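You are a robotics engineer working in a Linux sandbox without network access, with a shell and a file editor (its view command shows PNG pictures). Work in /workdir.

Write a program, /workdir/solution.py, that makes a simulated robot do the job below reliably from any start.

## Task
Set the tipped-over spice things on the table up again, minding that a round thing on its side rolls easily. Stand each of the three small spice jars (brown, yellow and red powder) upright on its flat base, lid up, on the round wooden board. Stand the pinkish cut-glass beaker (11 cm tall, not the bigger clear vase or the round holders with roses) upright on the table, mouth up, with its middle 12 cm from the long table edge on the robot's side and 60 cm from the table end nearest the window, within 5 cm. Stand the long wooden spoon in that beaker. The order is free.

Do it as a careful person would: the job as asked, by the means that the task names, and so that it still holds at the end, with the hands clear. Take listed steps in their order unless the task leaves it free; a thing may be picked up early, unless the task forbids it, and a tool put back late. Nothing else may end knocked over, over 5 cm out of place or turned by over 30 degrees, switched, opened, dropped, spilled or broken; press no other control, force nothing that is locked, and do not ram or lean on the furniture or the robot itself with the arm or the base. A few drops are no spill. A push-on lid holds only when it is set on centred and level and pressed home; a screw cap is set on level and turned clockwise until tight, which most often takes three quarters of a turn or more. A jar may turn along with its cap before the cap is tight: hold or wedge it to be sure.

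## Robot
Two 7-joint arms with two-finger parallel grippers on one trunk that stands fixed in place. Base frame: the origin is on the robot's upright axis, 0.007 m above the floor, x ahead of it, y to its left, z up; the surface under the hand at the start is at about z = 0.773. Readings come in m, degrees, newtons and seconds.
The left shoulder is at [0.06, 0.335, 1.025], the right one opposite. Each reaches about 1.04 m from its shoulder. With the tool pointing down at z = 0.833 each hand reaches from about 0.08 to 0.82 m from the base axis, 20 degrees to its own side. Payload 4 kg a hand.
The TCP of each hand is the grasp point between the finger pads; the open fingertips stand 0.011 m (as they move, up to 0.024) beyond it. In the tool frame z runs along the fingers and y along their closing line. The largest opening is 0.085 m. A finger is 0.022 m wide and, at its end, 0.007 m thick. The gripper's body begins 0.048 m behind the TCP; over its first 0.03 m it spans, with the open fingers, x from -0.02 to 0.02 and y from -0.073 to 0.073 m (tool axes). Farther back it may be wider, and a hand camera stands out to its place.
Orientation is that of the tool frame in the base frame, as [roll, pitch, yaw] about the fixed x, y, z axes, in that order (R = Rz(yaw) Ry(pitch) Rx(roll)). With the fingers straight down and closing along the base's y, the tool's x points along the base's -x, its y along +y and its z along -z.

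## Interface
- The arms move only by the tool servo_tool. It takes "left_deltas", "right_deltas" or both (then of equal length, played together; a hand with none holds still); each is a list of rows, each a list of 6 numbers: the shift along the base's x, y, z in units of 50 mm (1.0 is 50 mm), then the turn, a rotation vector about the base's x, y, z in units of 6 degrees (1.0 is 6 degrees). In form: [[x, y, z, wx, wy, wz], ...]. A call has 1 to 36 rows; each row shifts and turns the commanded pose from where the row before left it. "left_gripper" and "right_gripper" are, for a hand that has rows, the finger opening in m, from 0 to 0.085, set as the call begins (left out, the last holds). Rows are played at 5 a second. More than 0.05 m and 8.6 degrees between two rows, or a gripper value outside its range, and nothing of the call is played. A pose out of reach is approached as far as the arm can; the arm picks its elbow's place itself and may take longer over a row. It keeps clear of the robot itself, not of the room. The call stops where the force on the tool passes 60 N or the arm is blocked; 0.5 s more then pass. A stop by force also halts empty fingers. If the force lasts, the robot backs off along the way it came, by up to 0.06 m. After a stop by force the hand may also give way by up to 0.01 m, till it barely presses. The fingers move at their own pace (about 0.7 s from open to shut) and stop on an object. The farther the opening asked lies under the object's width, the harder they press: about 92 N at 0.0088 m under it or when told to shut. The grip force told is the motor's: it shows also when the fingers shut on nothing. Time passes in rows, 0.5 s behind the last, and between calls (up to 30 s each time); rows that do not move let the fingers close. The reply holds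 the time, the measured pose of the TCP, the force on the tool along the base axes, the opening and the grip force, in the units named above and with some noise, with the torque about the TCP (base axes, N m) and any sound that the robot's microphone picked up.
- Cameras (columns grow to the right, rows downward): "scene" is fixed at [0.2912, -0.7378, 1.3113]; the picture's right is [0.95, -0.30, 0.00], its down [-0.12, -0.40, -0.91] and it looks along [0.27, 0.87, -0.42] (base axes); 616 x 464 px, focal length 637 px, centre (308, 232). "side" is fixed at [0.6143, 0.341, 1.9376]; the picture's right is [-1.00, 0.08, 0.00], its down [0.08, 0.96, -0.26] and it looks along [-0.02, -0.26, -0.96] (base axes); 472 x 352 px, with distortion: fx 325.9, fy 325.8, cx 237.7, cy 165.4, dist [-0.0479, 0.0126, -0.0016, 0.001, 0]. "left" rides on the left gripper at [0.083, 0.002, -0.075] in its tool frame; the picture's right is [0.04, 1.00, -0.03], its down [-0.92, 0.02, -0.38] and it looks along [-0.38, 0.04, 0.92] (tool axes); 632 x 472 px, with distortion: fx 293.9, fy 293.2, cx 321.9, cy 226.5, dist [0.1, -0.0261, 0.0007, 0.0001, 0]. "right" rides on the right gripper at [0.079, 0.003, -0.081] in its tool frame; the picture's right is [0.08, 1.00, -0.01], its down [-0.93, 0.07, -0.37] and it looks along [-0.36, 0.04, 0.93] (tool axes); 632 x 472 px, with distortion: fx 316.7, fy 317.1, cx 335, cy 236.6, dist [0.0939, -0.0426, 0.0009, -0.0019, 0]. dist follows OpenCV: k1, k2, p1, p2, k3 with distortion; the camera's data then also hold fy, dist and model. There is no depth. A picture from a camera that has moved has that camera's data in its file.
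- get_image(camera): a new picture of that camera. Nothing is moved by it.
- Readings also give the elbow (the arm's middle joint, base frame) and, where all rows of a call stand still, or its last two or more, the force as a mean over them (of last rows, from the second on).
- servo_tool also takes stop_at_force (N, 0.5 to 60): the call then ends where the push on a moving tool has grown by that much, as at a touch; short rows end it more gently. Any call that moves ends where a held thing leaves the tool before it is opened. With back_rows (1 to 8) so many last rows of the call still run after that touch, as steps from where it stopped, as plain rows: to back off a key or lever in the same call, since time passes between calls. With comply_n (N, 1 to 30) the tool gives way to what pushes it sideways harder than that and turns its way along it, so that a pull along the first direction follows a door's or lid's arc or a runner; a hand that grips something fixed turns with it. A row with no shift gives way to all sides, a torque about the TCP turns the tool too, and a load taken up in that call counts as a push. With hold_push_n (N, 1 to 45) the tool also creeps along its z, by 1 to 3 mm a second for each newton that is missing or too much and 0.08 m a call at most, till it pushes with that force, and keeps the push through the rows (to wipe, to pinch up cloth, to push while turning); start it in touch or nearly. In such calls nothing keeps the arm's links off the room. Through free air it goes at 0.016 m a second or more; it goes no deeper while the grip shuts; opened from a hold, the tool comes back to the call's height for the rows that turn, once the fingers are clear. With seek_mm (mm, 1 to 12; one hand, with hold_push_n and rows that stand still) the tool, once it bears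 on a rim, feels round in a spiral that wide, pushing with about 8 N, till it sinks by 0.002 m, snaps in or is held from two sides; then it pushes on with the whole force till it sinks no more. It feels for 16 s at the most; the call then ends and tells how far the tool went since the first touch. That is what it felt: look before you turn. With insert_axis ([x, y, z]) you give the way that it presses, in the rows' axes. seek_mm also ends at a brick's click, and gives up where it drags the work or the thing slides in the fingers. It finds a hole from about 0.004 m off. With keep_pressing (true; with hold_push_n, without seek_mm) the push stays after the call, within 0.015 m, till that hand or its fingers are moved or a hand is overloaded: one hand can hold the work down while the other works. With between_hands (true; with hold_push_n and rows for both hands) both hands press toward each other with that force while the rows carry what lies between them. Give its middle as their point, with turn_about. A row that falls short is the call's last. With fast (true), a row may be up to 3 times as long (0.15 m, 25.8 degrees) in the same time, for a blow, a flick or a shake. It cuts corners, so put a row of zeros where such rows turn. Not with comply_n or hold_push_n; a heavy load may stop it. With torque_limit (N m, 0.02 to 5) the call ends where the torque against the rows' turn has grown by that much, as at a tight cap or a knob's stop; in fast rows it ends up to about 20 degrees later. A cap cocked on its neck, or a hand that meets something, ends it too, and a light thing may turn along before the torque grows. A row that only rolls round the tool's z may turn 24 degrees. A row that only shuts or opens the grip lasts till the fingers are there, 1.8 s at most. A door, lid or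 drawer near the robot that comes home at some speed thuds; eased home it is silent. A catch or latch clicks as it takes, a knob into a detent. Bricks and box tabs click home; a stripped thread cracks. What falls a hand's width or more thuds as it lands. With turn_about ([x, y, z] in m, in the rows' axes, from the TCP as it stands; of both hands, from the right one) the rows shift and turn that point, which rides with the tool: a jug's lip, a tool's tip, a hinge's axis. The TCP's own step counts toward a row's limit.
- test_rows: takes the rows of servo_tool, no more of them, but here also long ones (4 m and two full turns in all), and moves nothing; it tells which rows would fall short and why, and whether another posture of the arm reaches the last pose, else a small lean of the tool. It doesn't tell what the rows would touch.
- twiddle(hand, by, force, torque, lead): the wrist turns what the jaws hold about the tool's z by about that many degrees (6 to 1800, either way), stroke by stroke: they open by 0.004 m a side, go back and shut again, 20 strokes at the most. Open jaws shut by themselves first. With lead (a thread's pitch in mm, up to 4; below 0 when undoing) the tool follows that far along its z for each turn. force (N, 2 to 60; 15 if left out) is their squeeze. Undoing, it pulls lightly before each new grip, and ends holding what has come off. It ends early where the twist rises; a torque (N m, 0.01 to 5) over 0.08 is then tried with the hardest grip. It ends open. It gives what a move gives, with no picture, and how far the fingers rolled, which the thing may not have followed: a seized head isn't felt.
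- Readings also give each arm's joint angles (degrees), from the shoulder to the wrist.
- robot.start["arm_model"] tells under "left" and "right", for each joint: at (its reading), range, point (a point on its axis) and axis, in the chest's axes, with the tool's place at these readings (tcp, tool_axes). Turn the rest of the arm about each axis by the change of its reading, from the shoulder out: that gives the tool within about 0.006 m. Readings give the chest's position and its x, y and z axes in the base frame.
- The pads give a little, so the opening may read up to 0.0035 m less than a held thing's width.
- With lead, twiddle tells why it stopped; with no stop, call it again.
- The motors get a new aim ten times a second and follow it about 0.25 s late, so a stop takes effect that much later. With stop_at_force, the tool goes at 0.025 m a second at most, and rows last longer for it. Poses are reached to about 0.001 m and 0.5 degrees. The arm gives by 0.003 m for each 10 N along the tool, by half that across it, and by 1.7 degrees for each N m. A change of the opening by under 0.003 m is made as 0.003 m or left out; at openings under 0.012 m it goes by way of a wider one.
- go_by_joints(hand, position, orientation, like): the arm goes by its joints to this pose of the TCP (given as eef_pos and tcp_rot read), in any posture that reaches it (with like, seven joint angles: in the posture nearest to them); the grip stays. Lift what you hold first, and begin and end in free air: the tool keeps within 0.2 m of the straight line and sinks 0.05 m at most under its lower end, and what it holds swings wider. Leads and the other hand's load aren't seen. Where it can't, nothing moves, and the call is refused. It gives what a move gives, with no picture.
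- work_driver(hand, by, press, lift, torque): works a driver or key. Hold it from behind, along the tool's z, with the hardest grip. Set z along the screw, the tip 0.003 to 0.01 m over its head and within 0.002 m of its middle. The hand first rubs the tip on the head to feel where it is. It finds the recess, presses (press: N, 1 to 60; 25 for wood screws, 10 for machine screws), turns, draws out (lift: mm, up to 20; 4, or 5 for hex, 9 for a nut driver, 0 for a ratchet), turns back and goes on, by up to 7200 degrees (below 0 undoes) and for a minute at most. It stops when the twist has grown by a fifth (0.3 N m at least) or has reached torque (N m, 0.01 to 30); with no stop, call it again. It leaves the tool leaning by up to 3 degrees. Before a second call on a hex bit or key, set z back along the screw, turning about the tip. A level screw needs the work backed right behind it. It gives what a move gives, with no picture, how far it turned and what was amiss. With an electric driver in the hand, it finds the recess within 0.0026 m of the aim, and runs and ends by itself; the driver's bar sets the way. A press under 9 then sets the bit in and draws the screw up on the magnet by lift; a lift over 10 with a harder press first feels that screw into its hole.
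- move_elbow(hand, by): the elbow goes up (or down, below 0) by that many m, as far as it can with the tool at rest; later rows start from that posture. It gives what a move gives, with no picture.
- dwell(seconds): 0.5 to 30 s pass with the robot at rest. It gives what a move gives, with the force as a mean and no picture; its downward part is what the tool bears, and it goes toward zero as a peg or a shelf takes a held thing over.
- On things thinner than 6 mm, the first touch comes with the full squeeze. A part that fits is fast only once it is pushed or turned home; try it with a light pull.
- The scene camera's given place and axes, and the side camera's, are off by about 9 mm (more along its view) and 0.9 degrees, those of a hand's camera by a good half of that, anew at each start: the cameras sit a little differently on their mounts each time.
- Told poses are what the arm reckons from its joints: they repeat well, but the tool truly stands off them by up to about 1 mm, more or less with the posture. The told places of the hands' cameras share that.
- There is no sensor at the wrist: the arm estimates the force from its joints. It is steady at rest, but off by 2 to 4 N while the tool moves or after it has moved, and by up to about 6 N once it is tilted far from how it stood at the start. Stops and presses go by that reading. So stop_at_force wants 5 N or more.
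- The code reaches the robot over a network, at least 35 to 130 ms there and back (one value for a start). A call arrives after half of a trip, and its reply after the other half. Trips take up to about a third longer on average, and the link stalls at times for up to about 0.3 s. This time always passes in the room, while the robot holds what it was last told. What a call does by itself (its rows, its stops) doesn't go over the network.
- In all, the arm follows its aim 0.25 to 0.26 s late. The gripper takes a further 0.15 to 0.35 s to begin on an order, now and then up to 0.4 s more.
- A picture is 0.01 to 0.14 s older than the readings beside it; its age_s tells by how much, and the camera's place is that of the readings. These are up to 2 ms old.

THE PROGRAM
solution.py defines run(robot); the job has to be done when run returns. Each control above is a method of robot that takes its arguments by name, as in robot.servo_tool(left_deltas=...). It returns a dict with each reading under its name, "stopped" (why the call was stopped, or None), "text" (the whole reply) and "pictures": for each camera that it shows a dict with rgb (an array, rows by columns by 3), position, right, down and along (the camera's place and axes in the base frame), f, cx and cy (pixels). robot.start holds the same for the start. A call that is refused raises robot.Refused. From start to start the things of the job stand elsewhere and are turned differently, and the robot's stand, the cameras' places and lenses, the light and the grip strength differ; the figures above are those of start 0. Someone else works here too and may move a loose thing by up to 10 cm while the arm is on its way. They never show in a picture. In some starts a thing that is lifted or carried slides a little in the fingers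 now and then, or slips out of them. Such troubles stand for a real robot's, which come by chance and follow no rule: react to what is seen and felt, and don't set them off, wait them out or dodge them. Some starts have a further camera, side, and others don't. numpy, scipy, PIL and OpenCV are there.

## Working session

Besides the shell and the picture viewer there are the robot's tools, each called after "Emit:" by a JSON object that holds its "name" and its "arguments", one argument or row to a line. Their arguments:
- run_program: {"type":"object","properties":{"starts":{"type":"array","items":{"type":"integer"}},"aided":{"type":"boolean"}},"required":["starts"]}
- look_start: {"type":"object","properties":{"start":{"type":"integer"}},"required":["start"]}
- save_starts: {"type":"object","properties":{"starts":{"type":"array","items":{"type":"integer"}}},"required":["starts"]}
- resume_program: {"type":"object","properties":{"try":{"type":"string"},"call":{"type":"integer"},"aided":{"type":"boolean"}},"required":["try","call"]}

Start 0 reads:
t: 0.0
left_eef_pos: [0.415, 0.1988, 1.1274]
left_tcp_rot: [180.0, 0.1, -179.9]
left_wrist_force: [0.0, 0.0, 0.0]
left_wrist_torque: [0.0, 0.0, 0.0]
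left_gripper_width: 0.0853
left_grasp_force: 0.1
left_joint angles: [-1.0, 10.3, -26.2, 81.3, 4.5, 89.4, 155.0]
left_elbow: [0.1318, 0.3369, 1.4391]
right_eef_pos: [0.3573, -0.1189, 1.1963]
right_tcp_rot: [180.0, 0.0, 179.9]
right_wrist_force: [0.0, 0.0, 0.0]
right_wrist_torque: [0.0, 0.0, 0.0]
right_gripper_width: 0.0853
right_grasp_force: 0.1
right_joint angles: [31.2, 7.9, -4.9, 70.4, 0.7, 101.7, 144.0]
right_elbow: [0.1119, -0.305, 1.4418]
chest position: [-0.0001, 0.0001, 1.0251]
chest axes: [[1.0, 0.0, 0.0], [0.0, 1.0, 0.0], [0.0, 0.0, 1.0]]
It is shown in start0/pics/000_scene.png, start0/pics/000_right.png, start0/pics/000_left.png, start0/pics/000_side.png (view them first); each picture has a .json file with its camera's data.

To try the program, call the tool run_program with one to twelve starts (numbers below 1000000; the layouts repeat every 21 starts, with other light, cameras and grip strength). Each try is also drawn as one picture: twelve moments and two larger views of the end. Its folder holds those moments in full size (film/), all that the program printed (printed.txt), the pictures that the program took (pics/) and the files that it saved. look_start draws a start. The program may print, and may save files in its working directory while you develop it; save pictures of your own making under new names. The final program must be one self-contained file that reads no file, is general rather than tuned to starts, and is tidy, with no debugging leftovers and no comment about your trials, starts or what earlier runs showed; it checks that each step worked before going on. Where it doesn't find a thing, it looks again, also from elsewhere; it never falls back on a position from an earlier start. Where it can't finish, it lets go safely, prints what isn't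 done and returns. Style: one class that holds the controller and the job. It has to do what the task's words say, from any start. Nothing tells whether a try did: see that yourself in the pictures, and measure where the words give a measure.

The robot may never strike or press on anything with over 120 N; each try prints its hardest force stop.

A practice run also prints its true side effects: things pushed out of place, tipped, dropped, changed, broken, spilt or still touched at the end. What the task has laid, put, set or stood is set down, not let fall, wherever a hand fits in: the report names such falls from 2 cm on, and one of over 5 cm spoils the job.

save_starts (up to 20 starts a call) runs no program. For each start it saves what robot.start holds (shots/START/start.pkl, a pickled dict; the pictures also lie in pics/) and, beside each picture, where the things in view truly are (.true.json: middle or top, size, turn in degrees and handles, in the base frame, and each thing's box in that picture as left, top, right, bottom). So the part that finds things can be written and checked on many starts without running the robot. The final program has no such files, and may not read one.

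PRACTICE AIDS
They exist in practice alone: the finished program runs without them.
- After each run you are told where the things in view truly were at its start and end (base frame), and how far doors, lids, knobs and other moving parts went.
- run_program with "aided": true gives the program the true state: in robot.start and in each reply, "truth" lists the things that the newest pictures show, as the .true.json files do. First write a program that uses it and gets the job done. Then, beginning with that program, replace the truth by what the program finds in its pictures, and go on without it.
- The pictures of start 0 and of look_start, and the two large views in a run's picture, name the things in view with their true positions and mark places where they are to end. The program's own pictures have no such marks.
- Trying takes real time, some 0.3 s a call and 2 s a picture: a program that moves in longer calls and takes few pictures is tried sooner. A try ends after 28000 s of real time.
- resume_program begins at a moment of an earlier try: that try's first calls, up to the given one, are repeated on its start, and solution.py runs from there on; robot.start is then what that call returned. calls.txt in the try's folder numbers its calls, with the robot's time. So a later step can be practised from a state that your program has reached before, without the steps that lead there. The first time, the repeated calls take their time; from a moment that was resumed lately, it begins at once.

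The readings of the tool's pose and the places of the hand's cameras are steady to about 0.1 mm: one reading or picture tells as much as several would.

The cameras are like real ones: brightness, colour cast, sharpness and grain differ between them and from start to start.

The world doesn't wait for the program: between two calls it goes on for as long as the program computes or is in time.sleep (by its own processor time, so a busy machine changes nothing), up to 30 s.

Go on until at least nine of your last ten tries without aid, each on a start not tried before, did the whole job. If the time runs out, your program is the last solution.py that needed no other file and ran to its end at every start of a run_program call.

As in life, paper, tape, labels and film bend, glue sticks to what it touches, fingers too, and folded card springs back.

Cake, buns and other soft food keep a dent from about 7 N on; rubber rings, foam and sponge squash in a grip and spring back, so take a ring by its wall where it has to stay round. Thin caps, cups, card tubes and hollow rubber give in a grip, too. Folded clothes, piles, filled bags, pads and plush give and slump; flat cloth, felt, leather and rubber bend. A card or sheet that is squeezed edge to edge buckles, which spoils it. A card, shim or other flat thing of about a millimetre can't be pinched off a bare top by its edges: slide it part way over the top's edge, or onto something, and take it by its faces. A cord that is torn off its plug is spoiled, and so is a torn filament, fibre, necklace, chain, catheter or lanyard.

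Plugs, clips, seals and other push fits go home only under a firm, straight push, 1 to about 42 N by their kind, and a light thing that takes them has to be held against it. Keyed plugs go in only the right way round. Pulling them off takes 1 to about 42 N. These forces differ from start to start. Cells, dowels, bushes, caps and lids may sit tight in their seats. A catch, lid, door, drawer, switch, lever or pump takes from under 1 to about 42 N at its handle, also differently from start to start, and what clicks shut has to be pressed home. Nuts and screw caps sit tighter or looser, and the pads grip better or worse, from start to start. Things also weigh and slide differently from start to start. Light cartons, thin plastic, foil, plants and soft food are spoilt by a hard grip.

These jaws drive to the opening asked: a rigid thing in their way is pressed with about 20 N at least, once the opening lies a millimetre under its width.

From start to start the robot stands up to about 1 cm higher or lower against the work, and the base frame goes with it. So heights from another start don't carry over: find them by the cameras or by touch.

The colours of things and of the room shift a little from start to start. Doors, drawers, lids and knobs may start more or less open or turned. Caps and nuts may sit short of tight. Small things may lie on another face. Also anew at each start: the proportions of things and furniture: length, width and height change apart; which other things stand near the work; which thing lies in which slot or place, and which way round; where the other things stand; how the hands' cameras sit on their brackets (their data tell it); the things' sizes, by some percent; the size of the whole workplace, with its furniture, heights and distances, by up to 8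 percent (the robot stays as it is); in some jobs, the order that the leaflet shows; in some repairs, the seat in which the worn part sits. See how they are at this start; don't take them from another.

```bash
cd /workdir; ls -laR . | head -50; cat start0/pics/*.json | head -150; nproc; free -g; python3 -c "import cv2, scipy, numpy; print(cv2.__version__, scipy.__version__, numpy.__version__)"; pip list 2>/dev/null
```

```text
.:
total 16
drwxr-xr-x  4 agent agent 4096 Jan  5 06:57 .
drwxr-xr-x 22 root  root  4096 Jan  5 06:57 ..
drwxr-xr-x  2 agent agent 4096 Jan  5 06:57 pics
drwxr-xr-x  3 agent agent 4096 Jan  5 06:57 start0

./pics:
total 8
drwxr-xr-x 2 agent agent 4096 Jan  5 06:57 .
drwxr-xr-x 4 agent agent 4096 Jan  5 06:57 ..

./start0:
total 12
drwxr-xr-x 3 agent agent 4096 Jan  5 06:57 .
drwxr-xr-x 4 agent agent 4096 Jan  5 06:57 ..
drwxr-xr-x 2 agent agent 4096 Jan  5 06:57 pics

./start0/pics:
total 1612
drwxr-xr-x 2 agent agent   4096 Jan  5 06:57 .
drwxr-xr-x 3 agent agent   4096 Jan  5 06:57 ..
-rw-r--r-- 1 agent agent    270 Jan  1  1970 000_left.json
-rw-r--r-- 1 agent agent 470070 Jan  1  1970 000_left.png
-rw-r--r-- 1 agent agent    277 Jan  1  1970 000_right.json
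-rw-r--r-- 1 agent agent 424718 Jan  1  1970 000_right.png
-rw-r--r-- 1 agent agent    198 Jan  1  1970 000_scene.json
-rw-r--r-- 1 agent agent 424086 Jan  1  1970 000_scene.png
-rw-r--r-- 1 agent agent    273 Jan  1  1970 000_side.json
-rw-r--r-- 1 agent agent 301906 Jan  1  1970 000_side.png
{"position": [0.3321, 0.2005, 1.2039], "right": [-0.0372, 0.9988, 0.0297], "down": [0.924, 0.023, 0.3818], "along": [0.3806, 0.0417, -0.9238], "f": 293.9, "cx": 321.9, "cy": 226.5, "fy": 293.2, "dist": [0.1, -0.0261, 0.0007, 0.0001, 0], "model": "radial", "age_s": 0.08}{"position": [0.2784, -0.1153, 1.2764], "right": [-0.0759, 0.9971, 0.0079], "down": [0.9279, 0.0678, 0.3665], "along": [0.3649, 0.0351, -0.9304], "f": 316.7, "cx": 335.0, "cy": 236.6, "fy": 317.1, "dist": [0.0939, -0.0426, 0.0009, -0.0019, 0], "model": "radial", "age_s": 0.08}{"position": [0.2912, -0.7378, 1.3113], "right": [0.9546, -0.2979, 0.0], "down": [-0.1242, -0.3981, -0.9089], "along": [0.2707, 0.8676, -0.417], "f": 637.4, "cx": 308.0, "cy": 232.0, "age_s": 0.077}{"position": [0.6143, 0.341, 1.9376], "right": [-0.9965, 0.084, 0.0], "down": [0.081, 0.9612, -0.2637], "along": [-0.0221, -0.2628, -0.9646], "f": 325.9, "cx": 237.7, "cy": 165.4, "fy": 325.8, "dist": [-0.0479, 0.0126, -0.0016, 0.001, 0], "model": "radial", "age_s": 0.078}2
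               total        used        free      shared  buff/cache   available
Mem:               3           0           3           0           0           3
Swap:              0           0           0
4.12.0 1.16.1 2.3.5
```

View /workdir/start0/pics/000_scene.png

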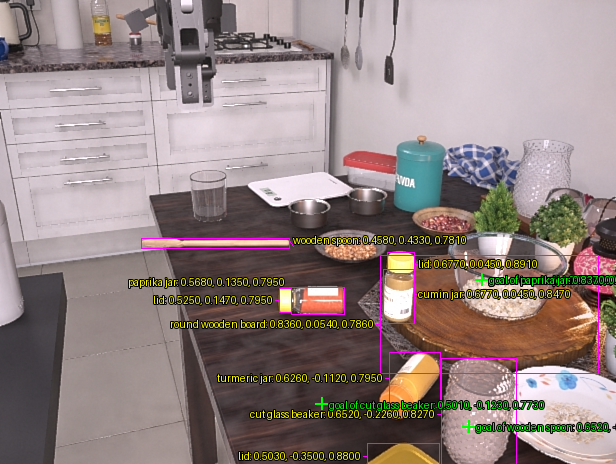

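View /workdir/start0/pics/000_right.png

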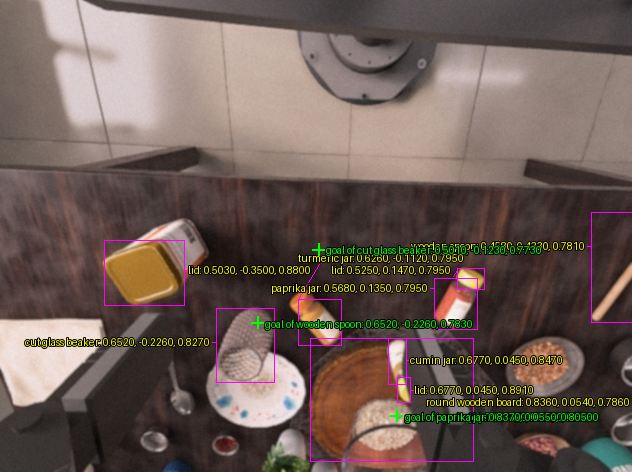

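View /workdir/start0/pics/000_left.png

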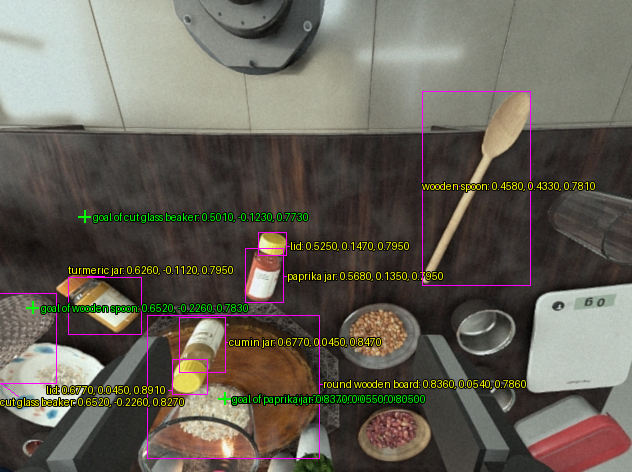

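View /workdir/start0/pics/000_side.png

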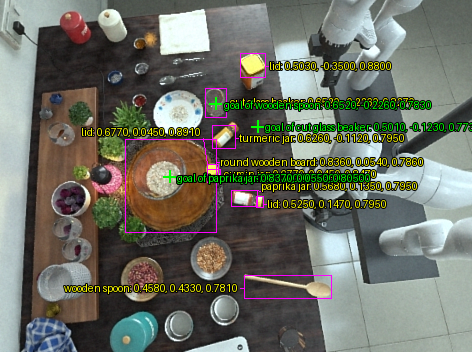

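Emit:
{"name": "save_starts", "arguments": {
  "starts": [0,1,2,3,4,5,6,7,8,9,10,11,12,13,14,15,16,17,18,19]
}}

```text
shots/0: start.pkl, pics/000_scene.true.json, pics/000_right.true.json, pics/000_left.true.json, pics/000_side.true.json
shots/1: start.pkl, pics/000_scene.true.json, pics/000_right.true.json, pics/000_left.true.json, pics/000_side.true.json
shots/2: start.pkl, pics/000_scene.true.json, pics/000_right.true.json, pics/000_left.true.json, pics/000_side.true.json
shots/3: start.pkl, pics/000_scene.true.json, pics/000_right.true.json, pics/000_left.true.json, pics/000_side.true.json
shots/4: start.pkl, pics/000_scene.true.json, pics/000_right.true.json, pics/000_left.true.json, pics/000_side.true.json
shots/5: start.pkl, pics/000_scene.true.json, pics/000_right.true.json, pics/000_left.true.json, pics/000_side.true.json
shots/6: start.pkl, pics/000_scene.true.json, pics/000_right.true.json, pics/000_left.true.json, pics/000_side.true.json
shots/7: start.pkl, pics/000_scene.true.json, pics/000_right.true.json, pics/000_left.true.json, pics/000_side.true.json
shots/8: start.pkl, pics/000_scene.true.json, pics/000_right.true.json, pics/000_left.true.json, pics/000_side.true.json
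shots/9: start.pkl, pics/000_scene.true.json, pics/000_right.true.json, pics/000_left.true.json, pics/000_side.true.json
shots/10: start.pkl, pics/000_scene.true.json, pics/000_right.true.json, pics/000_left.true.json, pics/000_side.true.json
shots/11: start.pkl, pics/000_scene.true.json, pics/000_right.true.json, pics/000_left.true.json, pics/000_side.true.json
shots/12: start.pkl, pics/000_scene.true.json, pics/000_right.true.json, pics/000_left.true.json, pics/000_side.true.json
shots/13: start.pkl, pics/000_scene.true.json, pics/000_right.true.json, pics/000_left.true.json, pics/000_side.true.json
shots/14: start.pkl, pics/000_scene.true.json, pics/000_right.true.json, pics/000_left.true.json, pics/000_side.true.json
shots/15: start.pkl, pics/000_scene.true.json, pics/000_right.true.json, pics/000_left.true.json, pics/000_side.true.json
shots/16: start.pkl, pics/000_scene.true.json, pics/000_right.true.json, pics/000_left.true.json, pics/000_side.true.json
shots/17: start.pkl, pics/000_scene.true.json, pics/000_right.true.json, pics/000_left.true.json, pics/000_side.true.json
shots/18: start.pkl, pics/000_scene.true.json, pics/000_right.true.json, pics/000_left.true.json, pics/000_side.true.json
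shots/19: start.pkl, pics/000_scene.true.json, pics/000_right.true.json, pics/000_left.true.json, pics/000_side.true.json
```

```bash
cd /workdir; ls -R shots/0 shots/1; cat shots/0/pics/000_side.true.json; echo; python3 -c "
import pickle
d=pickle.load(open('shots/0/start.pkl','rb'))
for k,v in d.items():
    if k=='pictures':
        for c,p in v.items(): print(c,{a:(b if a!='rgb' else b.shape) for a,b in p.items()})
    else: print(k,v)
"
```

```text
shots/0:
pics
start.pkl

shots/0/pics:
000_left.json
000_left.png
000_left.true.json
000_right.json
000_right.png
000_right.true.json
000_scene.json
000_scene.png
000_scene.true.json
000_side.json
000_side.png
000_side.true.json

shots/1:
pics
start.pkl

shots/1/pics:
000_left.json
000_left.png
000_left.true.json
000_right.json
000_right.png
000_right.true.json
000_scene.json
000_scene.png
000_scene.true.json
000_side.json
000_side.png
000_side.true.json
{"time_s": 0.0, "things": [{"name": "cumin jar", "centre": [0.677, 0.045, 0.847], "size": [0.043, 0.043, 0.1], "yaw": -87.0, "tilt": 0, "foot_top_z": [0.797, 0.897], "box": [207, 169, 220, 182]}, {"name": "round wooden board", "centre": [0.836, 0.054, 0.786], "size": [0.336, 0.324, 0.022], "yaw": -88.0, "tilt": 0, "foot_top_z": [0.774, 0.797], "box": [125, 139, 216, 232]}, {"name": "turmeric jar", "centre": [0.626, -0.112, 0.795], "size": [0.043, 0.043, 0.1], "yaw": -50.0, "tilt": 90, "foot_top_z": [0.764, 0.825], "box": [212, 125, 235, 148]}, {"name": "paprika jar", "centre": [0.568, 0.135, 0.795], "size": [0.043, 0.043, 0.1], "yaw": -106.0, "tilt": 90, "foot_top_z": [0.773, 0.816], "box": [231, 190, 257, 206]}, {"name": "cut glass beaker", "centre": [0.652, -0.226, 0.827], "size": [0.079, 0.077, 0.109], "yaw": -84.0, "tilt": 0, "foot_top_z": [0.773, 0.882], "box": [205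, 88, 226, 117]}, {"name": "table front strip", "top": [0.506, 0.027, 0.773], "size": [1.2, 0.24], "yaw": -88.0}, {"name": "wooden spoon", "centre": [0.458, 0.433, 0.781], "size": [0.295, 0.048, 0.015], "yaw": 166.0, "tilt": 0, "foot_top_z": [0.773, 0.788], "handles": [[0.515, 0.418, 0.779]], "box": [244, 275, 331, 298]}, {"name": "lid", "centre": [0.525, 0.147, 0.795], "size": [0.039, 0.039, 0.018], "yaw": -106.0, "tilt": 90, "foot_top_z": [0.775, 0.815], "box": [256, 196, 263, 207]}, {"name": "lid", "centre": [0.677, 0.045, 0.891], "size": [0.039, 0.039, 0.018], "yaw": -87.0, "tilt": 0, "foot_top_z": [0.882, 0.9], "box": [207, 164, 218, 176]}, {"name": "lid", "centre": [0.503, -0.35, 0.88], "size": [0.082, 0.082, 0.018], "yaw": 113.0, "tilt": 0, "foot_top_z": [0.871, 0.889], "box": [240, 53, 265, 77]}]}
stopped None
text t: 0.0
left_eef_pos: [0.415, 0.1988, 1.1274]
left_tcp_rot: [180.0, 0.1, -179.9]
left_wrist_force: [0.0, 0.0, 0.0]
left_wrist_torque: [0.0, 0.0, 0.0]
left_gripper_width: 0.0853
left_grasp_force: 0.1
left_joint angles: [-1.0, 10.3, -26.2, 81.3, 4.5, 89.4, 155.0]
left_elbow: [0.1318, 0.3369, 1.4391]
right_eef_pos: [0.3573, -0.1189, 1.1963]
right_tcp_rot: [180.0, 0.0, 179.9]
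right_wrist_force: [0.0, 0.0, 0.0]
right_wrist_torque: [0.0, 0.0, 0.0]
right_gripper_width: 0.0853
right_grasp_force: 0.1
right_joint angles: [31.2, 7.9, -4.9, 70.4, 0.7, 101.7, 144.0]
right_elbow: [0.1119, -0.305, 1.4418]
chest position: [-0.0001, 0.0001, 1.0251]
chest axes: [[1.0, 0.0, 0.0], [0.0, 1.0, 0.0], [0.0, 0.0, 1.0]]
t 0.0
left_eef_pos [0.415, 0.1988, 1.1274]
left_tcp_rot [180.0, 0.1, -179.9]
left_wrist_force [0.0, 0.0, 0.0]
left_wrist_torque [0.0, 0.0, 0.0]
left_gripper_width 0.0853
left_grasp_force 0.1
left_joint angles [-1.0, 10.3, -26.2, 81.3, 4.5, 89.4, 155.0]
left_elbow [0.1318, 0.3369, 1.4391]
right_eef_pos [0.3573, -0.1189, 1.1963]
right_tcp_rot [180.0, 0.0, 179.9]
right_wrist_force [0.0, 0.0, 0.0]
right_wrist_torque [0.0, 0.0, 0.0]
right_gripper_width 0.0853
right_grasp_force 0.1
right_joint angles [31.2, 7.9, -4.9, 70.4, 0.7, 101.7, 144.0]
right_elbow [0.1119, -0.305, 1.4418]
chest position [-0.0001, 0.0001, 1.0251]
chest axes [[1.0, 0.0, 0.0], [0.0, 1.0, 0.0], [0.0, 0.0, 1.0]]
scene {'position': array([ 0.2912, -0.7378,  1.3113]), 'right': array([ 0.9546, -0.2979,  0.    ]), 'down': array([-0.1242, -0.3981, -0.9089]), 'along': array([ 0.2707,  0.8676, -0.417 ]), 'f': 637.4, 'cx': 308.0, 'cy': 232.0, 'age_s': 0.077, 'rgb': (464, 616, 3)}
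right {'position': array([ 0.2784, -0.1153,  1.2764]), 'right': array([-0.0759,  0.9971,  0.0079]), 'down': array([0.9279, 0.0678, 0.3665]), 'along': array([ 0.3649,  0.0351, -0.9304]), 'f': 316.7, 'cx': 335.0, 'cy': 236.6, 'fy': 317.1, 'dist': array([ 0.0939, -0.0426,  0.0009, -0.0019,  0.    ]), 'model': 'radial', 'age_s': 0.08, 'rgb': (472, 632, 3)}
left {'position': array([0.3321, 0.2005, 1.2039]), 'right': array([-0.0372,  0.9988,  0.0297]), 'down': array([0.924 , 0.023 , 0.3818]), 'along': array([ 0.3806,  0.0417, -0.9238]), 'f': 293.9, 'cx': 321.9, 'cy': 226.5, 'fy': 293.2, 'dist': array([ 0.1   , -0.0261,  0.0007,  0.0001,  0.    ]), 'model': 'radial', 'age_s': 0.08, 'rgb': (472, 632, 3)}
side {'position': array([0.6143, 0.341 , 1.9376]), 'right': array([-0.9965,  0.084 ,  0.    ]), 'down': array([ 0.081 ,  0.9612, -0.2637]), 'along': array([-0.0221, -0.2628, -0.9646]), 'f': 325.9, 'cx': 237.7, 'cy': 165.4, 'fy': 325.8, 'dist': array([-0.0479,  0.0126, -0.0016,  0.001 ,  0.    ]), 'model': 'radial', 'age_s': 0.078, 'rgb': (352, 472, 3)}
arm_model {'left': {'at': [-0.96, 10.25, -26.15, 81.28, 4.52, 89.38, 155.01], 'range': [[-175.0, 175.0], [-126.0, 126.0], [-175.0, 175.0], [2.0, 145.0], [-175.0, 175.0], [-117.0, 117.0], [-175.0, 175.0]], 'point': [[0.06, 0.33, -0.1284], [0.0599, 0.3354, 0.0], [0.0972, 0.3424, 0.207], [0.132, 0.3372, 0.4145], [0.3184, 0.2438, 0.4132], [0.4145, 0.1991, 0.4123], [0.4147, 0.1989, 0.2448]], 'axis': [[0.0, 0.0, -1.0], [-0.0167, 0.9999, 0.0], [0.178, 0.003, 0.984], [0.4186, 0.9048, -0.0784], [0.9072, -0.4205, -0.0088], [0.4206, 0.9073, 0.0004], [0.002, -0.0005, -1.0]], 'slides': [False, False, False, False, False, False, False], 'tcp': [0.415, 0.1988, 0.1028], 'tool_axes': [[-1.0, -0.0021, -0.002], [-0.0021, 1.0, -0.0005], [0.002, -0.0005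, -1.0]]}, 'right': {'at': [31.19, 7.92, -4.94, 70.39, 0.74, 101.71, 143.97], 'range': [[-175.0, 175.0], [-126.0, 126.0], [-175.0, 175.0], [2.0, 145.0], [-175.0, 175.0], [-117.0, 117.0], [-175.0, 175.0]], 'point': [[0.06, -0.33, -0.1284], [0.0628, -0.3346, 0.0], [0.0909, -0.325, 0.2084], [0.1119, -0.3049, 0.4168], [0.2734, -0.1799, 0.4592], [0.3573, -0.1189, 0.4807], [0.3573, -0.1189, 0.3133]], 'axis': [[0.0, 0.0, 1.0], [-0.5179, 0.8555, 0.0], [-0.1179, -0.0714, -0.9905], [-0.5888, 0.8082, 0.0119], [-0.7928, -0.5746, -0.2031], [-0.5867, 0.8098, -0.0008], [-0.0007, 0.0005, 1.0]], 'slides': [False, False, False, False, False, False, False], 'tcp': [0.3574, -0.1189, 0.1712], 'tool_axes': [[-1.0, 0.0017, -0.0007], [0.0017, 1.0, -0.0005], [0.0007, -0.0005, -1.0]]}}
```

Emit:
{"name": "save_starts", "arguments": {
  "starts": [20,21,22]
}}

```text
shots/20: start.pkl, pics/000_scene.true.json, pics/000_right.true.json, pics/000_left.true.json, pics/000_side.true.json
shots/21: start.pkl, pics/000_scene.true.json, pics/000_right.true.json, pics/000_left.true.json, pics/000_side.true.json
shots/22: start.pkl, pics/000_scene.true.json, pics/000_right.true.json, pics/000_left.true.json, pics/000_side.true.json
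```

```bash
cd /workdir; mkdir -p dev; cat > dev/common.py <<'E'
import pickle, json, glob, os, numpy as np, cv2
def load(s):
    return pickle.load(open(f'/workdir/shots/{s}/start.pkl','rb'))
def truth(s):
    out={}
    for f in sorted(glob.glob(f'/workdir/shots/{s}/pics/*.true.json')):
        for t in json.load(open(f))['things']:
            k=t['name']
            if k=='lid': k='lid'+str(t['centre'])
            out[k]=t
    return out
E
python3 - <<'E'
import sys; sys.path.insert(0,'dev')
from common import *
for s in range(23):
    d=load(s); T=truth(s)
    print('==',s,list(d['pictures']), d['left_eef_pos'], d['left_tcp_rot'], d['right_eef_pos'], d['right_tcp_rot'])
    for k in sorted(T):
        t=T[k]
        if k.startswith('lid'): continue
        print('   ',k[:14].ljust(14),t.get('centre',t.get('top')),t['size'],t['yaw'],t.get('tilt'),t.get('foot_top_z'))
E
```

```text
== 0 ['scene', 'right', 'left', 'side'] [0.415, 0.1988, 1.1274] [180.0, 0.1, -179.9] [0.3573, -0.1189, 1.1963] [180.0, 0.0, 179.9]
    cumin jar      [0.677, 0.045, 0.847] [0.043, 0.043, 0.1] -87.0 0 [0.797, 0.897]
    cut glass beak [0.652, -0.226, 0.827] [0.079, 0.077, 0.109] -84.0 0 [0.773, 0.882]
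    paprika jar    [0.568, 0.135, 0.795] [0.043, 0.043, 0.1] -106.0 90 [0.773, 0.816]
    round wooden b [0.836, 0.054, 0.786] [0.336, 0.324, 0.022] -88.0 0 [0.774, 0.797]
    table front st [0.506, 0.027, 0.773] [1.2, 0.24] -88.0 None None
    turmeric jar   [0.626, -0.112, 0.795] [0.043, 0.043, 0.1] -50.0 90 [0.764, 0.825]
    wooden spoon   [0.458, 0.433, 0.781] [0.295, 0.048, 0.015] 166.0 0 [0.773, 0.788]
== 1 ['scene', 'right', 'left', 'side'] [0.3989, 0.2281, 1.1087] [-179.9, 0.0, -179.9] [0.3419, -0.157, 1.1769] [-180.0, 0.0, 180.0]
    cumin jar      [0.622, 0.072, 0.802] [0.043, 0.043, 0.1] -76.0 90 [0.78, 0.824]
    cut glass beak [0.715, -0.192, 0.835] [0.079, 0.077, 0.109] -82.0 0 [0.781, 0.89]
    masala tin     [0.523, 0.277, 0.837] [0.074, 0.074, 0.113] 65.0 0 [0.781, 0.894]
    paprika jar    [0.706, 0.177, 0.832] [0.043, 0.043, 0.1] 96.0 0 [0.782, 0.882]
    round wooden b [0.877, 0.102, 0.793] [0.334, 0.322, 0.022] -85.0 0 [0.782, 0.805]
    table front st [0.549, 0.059, 0.781] [1.2, 0.24] -85.0 None None
    turmeric jar   [0.691, -0.087, 0.802] [0.043, 0.043, 0.1] 132.0 90 [0.777, 0.827]
    wooden spoon   [0.494, 0.451, 0.788] [0.296, 0.048, 0.015] 10.0 0 [0.78, 0.796]
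== 2 ['scene', 'right', 'left', 'side'] [0.3458, 0.1478, 1.1711] [-180.0, 0.0, -180.0] [0.332, -0.1766, 1.1773] [180.0, 0.0, -180.0]
    cumin jar      [0.578, -0.02, 0.799] [0.043, 0.043, 0.1] -83.0 90 [0.772, 0.826]
    cut glass beak [0.671, -0.288, 0.833] [0.08, 0.078, 0.111] -86.0 0 [0.778, 0.889]
    paprika jar    [0.715, 0.074, 0.83] [0.043, 0.043, 0.1] 64.0 0 [0.78, 0.88]
    round wooden b [0.875, -0.021, 0.791] [0.334, 0.321, 0.022] -93.0 0 [0.78, 0.802]
    table front st [0.544, -0.018, 0.778] [1.2, 0.24] -93.0 None None
    turmeric jar   [0.639, -0.173, 0.799] [0.043, 0.043, 0.1] -56.0 91 [0.768, 0.83]
    wooden spoon   [0.559, 0.408, 0.786] [0.3, 0.048, 0.016] 109.0 0 [0.778, 0.794]
== 3 ['scene', 'right', 'left', 'side'] [0.3596, 0.1102, 1.1889] [-180.0, 0.0, -180.0] [0.4213, -0.3435, 1.1503] [180.0, 0.0, -180.0]
    cumin jar      [0.479, -0.056, 0.801] [0.043, 0.043, 0.1] -79.0 90 [0.774, 0.828]
    cut glass beak [0.627, -0.312, 0.835] [0.08, 0.078, 0.11] -108.0 0 [0.78, 0.89]
    mug            [0.452, -0.445, 0.826] [0.113, 0.076, 0.092] 42.0 0 [0.78, 0.872]
    paprika jar    [0.672, 0.033, 0.831] [0.043, 0.043, 0.1] 67.0 0 [0.781, 0.881]
    round wooden b [0.832, -0.062, 0.793] [0.334, 0.322, 0.022] -93.0 0 [0.781, 0.804]
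    table front st [0.501, -0.058, 0.78] [1.2, 0.24] -93.0 None None
    turmeric jar   [0.604, -0.183, 0.801] [0.043, 0.043, 0.1] -53.0 90 [0.774, 0.829]
    wooden spoon   [0.519, 0.141, 0.788] [0.298, 0.048, 0.016] -133.0 0 [0.78, 0.796]
== 4 ['scene', 'right', 'left', 'side'] [0.4435, 0.1187, 1.1054] [180.0, -0.1, 180.0] [0.4121, -0.2046, 1.1005] [180.0, 0.0, -180.0]
    cumin jar      [0.598, -0.111, 0.792] [0.043, 0.043, 0.1] 100.0 90 [0.762, 0.822]
    cut glass beak [0.666, -0.273, 0.825] [0.079, 0.077, 0.11] -97.0 0 [0.77, 0.88]
    masala tin     [0.53, -0.474, 0.827] [0.074, 0.074, 0.113] 30.0 0 [0.77, 0.883]
    paprika jar    [0.683, 0.07, 0.822] [0.043, 0.043, 0.1] 166.0 0 [0.772, 0.872]
    round wooden b [0.849, -0.015, 0.783] [0.335, 0.322, 0.022] -89.0 0 [0.772, 0.794]
    table front st [0.519, -0.036, 0.771] [1.2, 0.24] -89.0 None None
    turmeric jar   [0.634, -0.177, 0.791] [0.043, 0.043, 0.1] -52.0 91 [0.761, 0.822]
    wooden spoon   [0.481, 0.201, 0.778] [0.297, 0.048, 0.016] 107.0 0 [0.77, 0.786]
== 5 ['scene', 'right', 'left', 'side'] [0.4001, 0.2262, 1.1389] [-180.0, 0.1, -180.0] [0.3595, -0.1118, 1.1711] [-180.0, 0.0, 179.9]
    cumin jar      [0.618, 0.023, 0.795] [0.043, 0.043, 0.1] 107.0 90 [0.765, 0.825]
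    cut glass beak [0.716, -0.191, 0.829] [0.08, 0.078, 0.111] -81.0 0 [0.774, 0.885]
    paprika jar    [0.631, 0.208, 0.795] [0.043, 0.043, 0.1] -107.0 90 [0.768, 0.821]
    round wooden b [0.897, 0.089, 0.786] [0.336, 0.323, 0.022] -87.0 0 [0.775, 0.797]
    table front st [0.568, 0.056, 0.774] [1.2, 0.24] -87.0 None None
    turmeric jar   [0.678, -0.099, 0.795] [0.043, 0.043, 0.1] -46.0 90 [0.768, 0.821]
    wooden spoon   [0.534, 0.246, 0.781] [0.301, 0.049, 0.016] 130.0 0 [0.774, 0.789]
== 6 ['scene', 'right', 'left', 'side'] [0.4253, 0.1744, 1.113] [179.9, 0.0, -180.0] [0.3468, -0.1458, 1.2017] [-180.0, 0.0, 179.9]
    cumin jar      [0.636, 0.007, 0.794] [0.043, 0.043, 0.1] -81.0 90 [0.764, 0.824]
    cut glass beak [0.701, -0.278, 0.827] [0.079, 0.077, 0.109] -89.0 0 [0.772, 0.881]
    paprika jar    [0.667, 0.119, 0.794] [0.043, 0.043, 0.1] -115.0 90 [0.764, 0.824]
    round wooden b [0.891, -0.005, 0.785] [0.336, 0.324, 0.022] -90.0 0 [0.774, 0.796]
    table front st [0.56, -0.019, 0.772] [1.2, 0.24] -90.0 None None
    turmeric jar   [0.68, -0.153, 0.794] [0.043, 0.043, 0.1] -53.0 90 [0.764, 0.824]
    wooden spoon   [0.494, 0.236, 0.78] [0.295, 0.048, 0.015] 74.0 0 [0.772, 0.788]
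== 7 ['scene', 'right', 'left', 'side'] [0.4307, 0.1607, 1.1478] [180.0, 0.0, 180.0] [0.4143, -0.1979, 1.134] [179.9, -0.2, 179.9]
    cumin jar      [0.606, -0.062, 0.803] [0.043, 0.043, 0.1] 99.0 90 [0.779, 0.827]
    cut glass beak [0.688, -0.262, 0.836] [0.079, 0.077, 0.109] -98.0 0 [0.782, 0.891]
    masala tin     [0.554, -0.433, 0.838] [0.074, 0.074, 0.113] -28.0 0 [0.782, 0.895]
    paprika jar    [0.638, 0.114, 0.803] [0.043, 0.043, 0.1] -118.0 90 [0.776, 0.831]
    round wooden b [0.877, 0.009, 0.795] [0.336, 0.324, 0.022] -91.0 0 [0.783, 0.806]
    table front st [0.546, -0.002, 0.782] [1.2, 0.24] -91.0 None None
    turmeric jar   [0.663, -0.142, 0.803] [0.043, 0.043, 0.1] -53.0 91 [0.772, 0.834]
    wooden spoon   [0.557, 0.45, 0.79] [0.295, 0.048, 0.015] -97.0 0 [0.782, 0.797]
== 8 ['scene', 'right', 'left', 'side'] [0.4289, 0.1681, 1.1469] [180.0, 0.1, 180.0] [0.3476, -0.1433, 1.1827] [180.0, 0.0, 180.0]
    cumin jar      [0.566, 0.06, 0.795] [0.043, 0.043, 0.1] -75.0 90 [0.769, 0.822]
    cut glass beak [0.663, -0.178, 0.83] [0.08, 0.078, 0.111] -87.0 0 [0.774, 0.885]
    masala tin     [0.522, -0.324, 0.831] [0.074, 0.074, 0.113] 21.0 0 [0.774, 0.887]
    paprika jar    [0.653, 0.171, 0.826] [0.043, 0.043, 0.1] 50.0 0 [0.776, 0.876]
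    round wooden b [0.827, 0.104, 0.787] [0.333, 0.321, 0.022] -84.0 0 [0.776, 0.798]
    table front st [0.5, 0.052, 0.774] [1.2, 0.24] -84.0 None None
    turmeric jar   [0.608, -0.09, 0.795] [0.043, 0.043, 0.1] -51.0 91 [0.764, 0.826]
    wooden spoon   [0.408, 0.288, 0.782] [0.301, 0.049, 0.016] 69.0 0 [0.774, 0.79]
== 9 ['scene', 'right', 'left', 'side'] [0.3688, 0.0768, 1.1617] [-179.9, 0.0, -179.9] [0.4193, -0.1887, 1.1104] [-179.9, 0.0, 180.0]
    cumin jar      [0.624, -0.038, 0.794] [0.043, 0.043, 0.1] -88.0 90 [0.766, 0.822]
    cut glass beak [0.666, -0.287, 0.827] [0.079, 0.077, 0.109] -99.0 0 [0.772, 0.881]
    masala tin     [0.543, -0.462, 0.829] [0.074, 0.074, 0.113] 32.0 0 [0.772, 0.885]
    paprika jar    [0.723, 0.051, 0.824] [0.043, 0.043, 0.1] 81.0 0 [0.774, 0.874]
    round wooden b [0.881, -0.048, 0.785] [0.334, 0.321, 0.022] -96.0 0 [0.774, 0.796]
    table front st [0.55, -0.028, 0.772] [1.2, 0.24] -96.0 None None
    turmeric jar   [0.642, -0.188, 0.793] [0.043, 0.043, 0.1] -59.0 91 [0.762, 0.824]
    wooden spoon   [0.577, 0.332, 0.78] [0.295, 0.048, 0.015] -74.0 0 [0.772, 0.788]
== 10 ['scene', 'right', 'left', 'side'] [0.3679, 0.079, 1.147] [-180.0, 0.0, 180.0] [0.3753, -0.2661, 1.1392] [180.0, 0.1, 180.0]
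    cumin jar      [0.554, -0.024, 0.796] [0.043, 0.043, 0.1] -76.0 90 [0.767, 0.825]
    cut glass beak [0.662, -0.288, 0.83] [0.081, 0.079, 0.111] -90.0 0 [0.774, 0.886]
    paprika jar    [0.68, 0.07, 0.826] [0.043, 0.043, 0.1] -89.0 0 [0.776, 0.876]
    round wooden b [0.846, -0.013, 0.787] [0.333, 0.32, 0.022] -89.0 0 [0.776, 0.798]
    table front st [0.516, -0.033, 0.774] [1.2, 0.24] -89.0 None None
    turmeric jar   [0.614, -0.186, 0.795] [0.043, 0.043, 0.1] -51.0 91 [0.764, 0.826]
    wooden spoon   [0.541, 0.143, 0.782] [0.302, 0.049, 0.016] -101.0 0 [0.774, 0.79]
== 11 ['scene', 'right', 'left', 'side'] [0.4437, 0.1203, 1.0868] [179.9, -0.1, -180.0] [0.3861, -0.2491, 1.1551] [179.8, -0.1, 179.7]
    cumin jar      [0.6, -0.088, 0.809] [0.043, 0.043, 0.1] 85.0 90 [0.786, 0.833]
    cut glass beak [0.616, -0.302, 0.842] [0.079, 0.077, 0.109] -78.0 0 [0.788, 0.897]
    paprika jar    [0.685, 0.04, 0.839] [0.043, 0.043, 0.1] 96.0 0 [0.789, 0.889]
    round wooden b [0.839, -0.065, 0.801] [0.334, 0.321, 0.022] -96.0 0 [0.789, 0.812]
    table front st [0.508, -0.048, 0.788] [1.2, 0.24] -96.0 None None
    turmeric jar   [0.631, -0.216, 0.809] [0.043, 0.043, 0.1] 121.0 90 [0.783, 0.836]
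    wooden spoon   [0.637, 0.111, 0.796] [0.295, 0.048, 0.015] 87.0 0 [0.788, 0.803]
== 12 ['scene', 'right', 'left', 'side'] [0.4485, 0.0983, 1.1206] [180.0, -0.1, -179.9] [0.3214, -0.1961, 1.1991] [-180.0, 0.0, -180.0]
    cumin jar      [0.665, -0.089, 0.805] [0.043, 0.043, 0.1] -89.0 90 [0.776, 0.835]
    cut glass beak [0.705, -0.327, 0.838] [0.079, 0.077, 0.109] -102.0 0 [0.784, 0.893]
    paprika jar    [0.746, 0.008, 0.835] [0.043, 0.043, 0.1] 77.0 0 [0.785, 0.885]
    round wooden b [0.908, -0.089, 0.796] [0.334, 0.322, 0.022] -94.0 0 [0.785, 0.808]
    table front st [0.577, -0.08, 0.784] [1.2, 0.24] -94.0 None None
    turmeric jar   [0.671, -0.254, 0.805] [0.043, 0.043, 0.1] -56.0 90 [0.78, 0.831]
    wooden spoon   [0.563, 0.18, 0.791] [0.296, 0.048, 0.016] 76.0 0 [0.784, 0.799]
== 13 ['scene', 'right', 'left', 'side'] [0.3597, 0.1097, 1.1773] [180.0, 0.0, 180.0] [0.3787, -0.2612, 1.1741] [-180.0, 0.1, -180.0]
    cumin jar      [0.613, -0.093, 0.797] [0.043, 0.043, 0.1] 97.0 90 [0.768, 0.826]
    cut glass beak [0.667, -0.305, 0.831] [0.08, 0.078, 0.11] -107.0 0 [0.775, 0.886]
    paprika jar    [0.699, 0.055, 0.827] [0.043, 0.043, 0.1] 89.0 0 [0.777, 0.877]
    round wooden b [0.862, -0.034, 0.788] [0.333, 0.321, 0.022] -91.0 0 [0.777, 0.799]
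    table front st [0.531, -0.041, 0.776] [1.2, 0.24] -91.0 None None
    tumbler        [0.484, -0.406, 0.821] [0.076, 0.074, 0.091] 17.0 0 [0.775, 0.866]
    turmeric jar   [0.642, -0.184, 0.797] [0.043, 0.043, 0.1] -57.0 90 [0.767, 0.827]
    wooden spoon   [0.498, 0.033, 0.783] [0.3, 0.048, 0.016] 113.0 0 [0.775, 0.791]
== 14 ['scene', 'right', 'left', 'side'] [0.3999, 0.2277, 1.0988] [179.9, 0.1, -180.0] [0.4432, -0.1225, 1.0735] [180.0, 0.0, 180.0]
    cumin jar      [0.621, 0.061, 0.795] [0.043, 0.043, 0.1] -75.0 90 [0.769, 0.822]
    cut glass beak [0.707, -0.194, 0.828] [0.079, 0.077, 0.109] -102.0 0 [0.774, 0.883]
    masala tin     [0.628, 0.288, 0.83] [0.074, 0.074, 0.113] 2.0 0 [0.774, 0.887]
    paprika jar    [0.72, 0.149, 0.825] [0.043, 0.043, 0.1] 71.0 0 [0.775, 0.875]
    round wooden b [0.892, 0.072, 0.786] [0.333, 0.321, 0.022] -88.0 0 [0.775, 0.798]
    table front st [0.562, 0.048, 0.774] [1.2, 0.24] -88.0 None None
    turmeric jar   [0.662, -0.109, 0.795] [0.043, 0.043, 0.1] -52.0 91 [0.764, 0.826]
    wooden spoon   [0.468, 0.435, 0.781] [0.296, 0.048, 0.015] -103.0 0 [0.774, 0.789]
== 15 ['scene', 'right', 'left', 'side'] [0.4127, 0.2025, 1.1385] [-180.0, 0.1, 179.9] [0.4197, -0.1876, 1.1276] [180.0, 0.0, -179.9]
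    cumin jar      [0.588, 0.102, 0.803] [0.043, 0.043, 0.1] -81.0 90 [0.776, 0.829]
    cut glass beak [0.727, -0.146, 0.837] [0.081, 0.079, 0.111] -68.0 0 [0.782, 0.893]
    masala tin     [0.564, 0.446, 0.838] [0.074, 0.074, 0.113] -131.0 0 [0.782, 0.895]
    paprika jar    [0.616, 0.253, 0.803] [0.043, 0.043, 0.1] -112.0 90 [0.773, 0.834]
    round wooden b [0.893, 0.141, 0.794] [0.337, 0.324, 0.022] -85.0 0 [0.783, 0.806]
    table front st [0.565, 0.096, 0.782] [1.2, 0.24] -85.0 None None
    turmeric jar   [0.631, -0.087, 0.803] [0.043, 0.043, 0.1] -47.0 91 [0.772, 0.834]
    wooden spoon   [0.541, 0.181, 0.79] [0.302, 0.049, 0.016] -10.0 13 [0.776, 0.803]
== 16 ['scene', 'right', 'left', 'side'] [0.417, 0.194, 1.0955] [-180.0, 0.0, -180.0] [0.3445, -0.1503, 1.1856] [180.0, 0.0, 180.0]
    cumin jar      [0.585, 0.049, 0.794] [0.043, 0.043, 0.1] -73.0 90 [0.769, 0.82]
    cut glass beak [0.693, -0.172, 0.827] [0.079, 0.077, 0.109] -87.0 0 [0.773, 0.882]
    paprika jar    [0.68, 0.186, 0.824] [0.043, 0.043, 0.1] -177.0 0 [0.774, 0.874]
    round wooden b [0.853, 0.115, 0.786] [0.335, 0.323, 0.022] -84.0 0 [0.774, 0.797]
    table front st [0.527, 0.063, 0.773] [1.2, 0.24] -84.0 None None
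    tumbler        [0.51, 0.485, 0.822] [0.084, 0.082, 0.098] 53.0 0 [0.773, 0.871]
    turmeric jar   [0.644, -0.074, 0.794] [0.043, 0.043, 0.1] -47.0 91 [0.763, 0.825]
    wooden spoon   [0.471, 0.179, 0.781] [0.295, 0.048, 0.015] 71.0 0 [0.773, 0.788]
== 17 ['scene', 'right', 'left', 'side'] [0.3647, 0.0938, 1.1453] [180.0, 0.1, -180.0] [0.4132, -0.2008, 1.1127] [180.0, 0.0, 180.0]
    cumin jar      [0.553, 0.028, 0.797] [0.043, 0.043, 0.1] -80.0 90 [0.775, 0.82]
    cut glass beak [0.648, -0.26, 0.832] [0.081, 0.079, 0.111] -103.0 0 [0.776, 0.887]
    mug            [0.544, -0.398, 0.824] [0.12, 0.081, 0.097] -52.0 0 [0.776, 0.873]
    paprika jar    [0.545, 0.107, 0.797] [0.043, 0.043, 0.1] 76.0 90 [0.768, 0.827]
    round wooden b [0.853, -0.003, 0.789] [0.336, 0.324, 0.022] -92.0 0 [0.777, 0.8]
    table front st [0.522, -0.008, 0.776] [1.2, 0.24] -92.0 None None
    turmeric jar   [0.631, -0.153, 0.797] [0.043, 0.043, 0.1] -54.0 91 [0.766, 0.828]
    wooden spoon   [0.488, 0.4, 0.784] [0.302, 0.049, 0.016] -2.0 0 [0.775, 0.792]
== 18 ['scene', 'right', 'left', 'side'] [0.3547, 0.1242, 1.1892] [-180.0, 0.0, -180.0] [0.4065, -0.2153, 1.1289] [-180.0, 0.1, 179.9]
    cumin jar      [0.543, -0.032, 0.798] [0.043, 0.043, 0.1] -71.0 90 [0.771, 0.824]
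    cut glass beak [0.695, -0.249, 0.832] [0.08, 0.078, 0.111] -103.0 0 [0.777, 0.888]
    paprika jar    [0.712, 0.096, 0.828] [0.043, 0.043, 0.1] 68.0 0 [0.778, 0.878]
    round wooden b [0.879, 0.015, 0.789] [0.332, 0.32, 0.022] -89.0 0 [0.778, 0.801]
    table front st [0.549, -0.009, 0.777] [1.2, 0.24] -89.0 None None
    turmeric jar   [0.615, -0.18, 0.798] [0.043, 0.043, 0.1] -58.0 91 [0.767, 0.829]
    wooden spoon   [0.594, 0.317, 0.784] [0.301, 0.049, 0.016] -87.0 0 [0.777, 0.792]
== 19 ['scene', 'right', 'left', 'side'] [0.3694, 0.073, 1.1538] [179.9, 0.0, -179.9] [0.3436, -0.1531, 1.1813] [-179.9, 0.0, -179.9]
    cumin jar      [0.656, -0.042, 0.822] [0.043, 0.043, 0.1] 74.0 0 [0.772, 0.872]
    cut glass beak [0.645, -0.285, 0.827] [0.083, 0.081, 0.114] -97.0 0 [0.77, 0.884]
    paprika jar    [0.68, 0.088, 0.822] [0.043, 0.043, 0.1] -150.0 0 [0.772, 0.872]
    round wooden b [0.831, -0.027, 0.783] [0.319, 0.308, 0.022] -90.0 0 [0.772, 0.794]
    table front st [0.5, -0.044, 0.77] [1.2, 0.24] -90.0 None None
    turmeric jar   [0.676, -0.13, 0.822] [0.043, 0.043, 0.1] 68.0 0 [0.772, 0.872]
    wooden spoon   [0.503, 0.296, 0.778] [0.31, 0.05, 0.016] -56.0 0 [0.77, 0.786]
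== 20 ['scene', 'right', 'left', 'side'] [0.4174, 0.1929, 1.118] [180.0, -0.1, -180.0] [0.3443, -0.1515, 1.192] [-180.0, 0.0, 180.0]
    cumin jar      [0.641, 0.006, 0.809] [0.043, 0.043, 0.1] 102.0 90 [0.779, 0.838]
    cut glass beak [0.737, -0.189, 0.843] [0.081, 0.079, 0.111] -76.0 0 [0.787, 0.898]
    masala tin     [0.485, 0.469, 0.844] [0.074, 0.074, 0.113] 127.0 0 [0.787, 0.9]
    paprika jar    [0.731, 0.147, 0.839] [0.043, 0.043, 0.1] 102.0 0 [0.789, 0.889]
    round wooden b [0.906, 0.083, 0.8] [0.332, 0.32, 0.022] -86.0 0 [0.789, 0.811]
    table front st [0.578, 0.042, 0.787] [1.2, 0.24] -86.0 None None
    turmeric jar   [0.722, -0.072, 0.809] [0.043, 0.043, 0.1] -50.0 90 [0.779, 0.839]
    wooden spoon   [0.629, 0.316, 0.795] [0.302, 0.049, 0.016] -95.0 0 [0.787, 0.803]
== 21 ['scene', 'right', 'left', 'side'] [0.4242, 0.1769, 1.1292] [-179.9, -0.1, 179.6] [0.3597, -0.1095, 1.178] [180.0, 0.0, 180.0]
    cumin jar      [0.677, 0.045, 0.847] [0.043, 0.043, 0.1] -87.0 0 [0.797, 0.897]
    cut glass beak [0.653, -0.226, 0.827] [0.079, 0.077, 0.109] -84.0 0 [0.773, 0.882]
    paprika jar    [0.57, 0.177, 0.794] [0.043, 0.043, 0.1] -116.0 91 [0.763, 0.825]
    round wooden b [0.836, 0.054, 0.786] [0.336, 0.324, 0.022] -88.0 0 [0.774, 0.797]
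    table front st [0.506, 0.028, 0.773] [1.2, 0.24] -88.0 None None
    turmeric jar   [0.659, -0.084, 0.794] [0.043, 0.043, 0.1] -49.0 92 [0.762, 0.826]
    wooden spoon   [0.458, 0.433, 0.781] [0.295, 0.048, 0.015] 166.0 0 [0.773, 0.788]
== 22 ['scene', 'right', 'left', 'side'] [0.3428, 0.1549, 1.1724] [180.0, 0.0, 180.0] [0.3568, -0.118, 1.1658] [-180.0, 0.0, 180.0]
    cumin jar      [0.623, 0.063, 0.802] [0.043, 0.043, 0.1] -77.0 90 [0.775, 0.83]
    cut glass beak [0.715, -0.192, 0.835] [0.079, 0.077, 0.109] -82.0 0 [0.781, 0.89]
    masala tin     [0.523, 0.277, 0.837] [0.074, 0.074, 0.113] 65.0 0 [0.781, 0.894]
    paprika jar    [0.706, 0.177, 0.832] [0.043, 0.043, 0.1] 96.0 0 [0.782, 0.882]
    round wooden b [0.877, 0.102, 0.793] [0.334, 0.322, 0.022] -85.0 0 [0.782, 0.805]
    table front st [0.549, 0.059, 0.781] [1.2, 0.24] -85.0 None None
    turmeric jar   [0.676, -0.066, 0.802] [0.043, 0.043, 0.1] -48.0 90 [0.772, 0.832]
    wooden spoon   [0.494, 0.451, 0.788] [0.296, 0.048, 0.015] 10.0 0 [0.78, 0.796]
```

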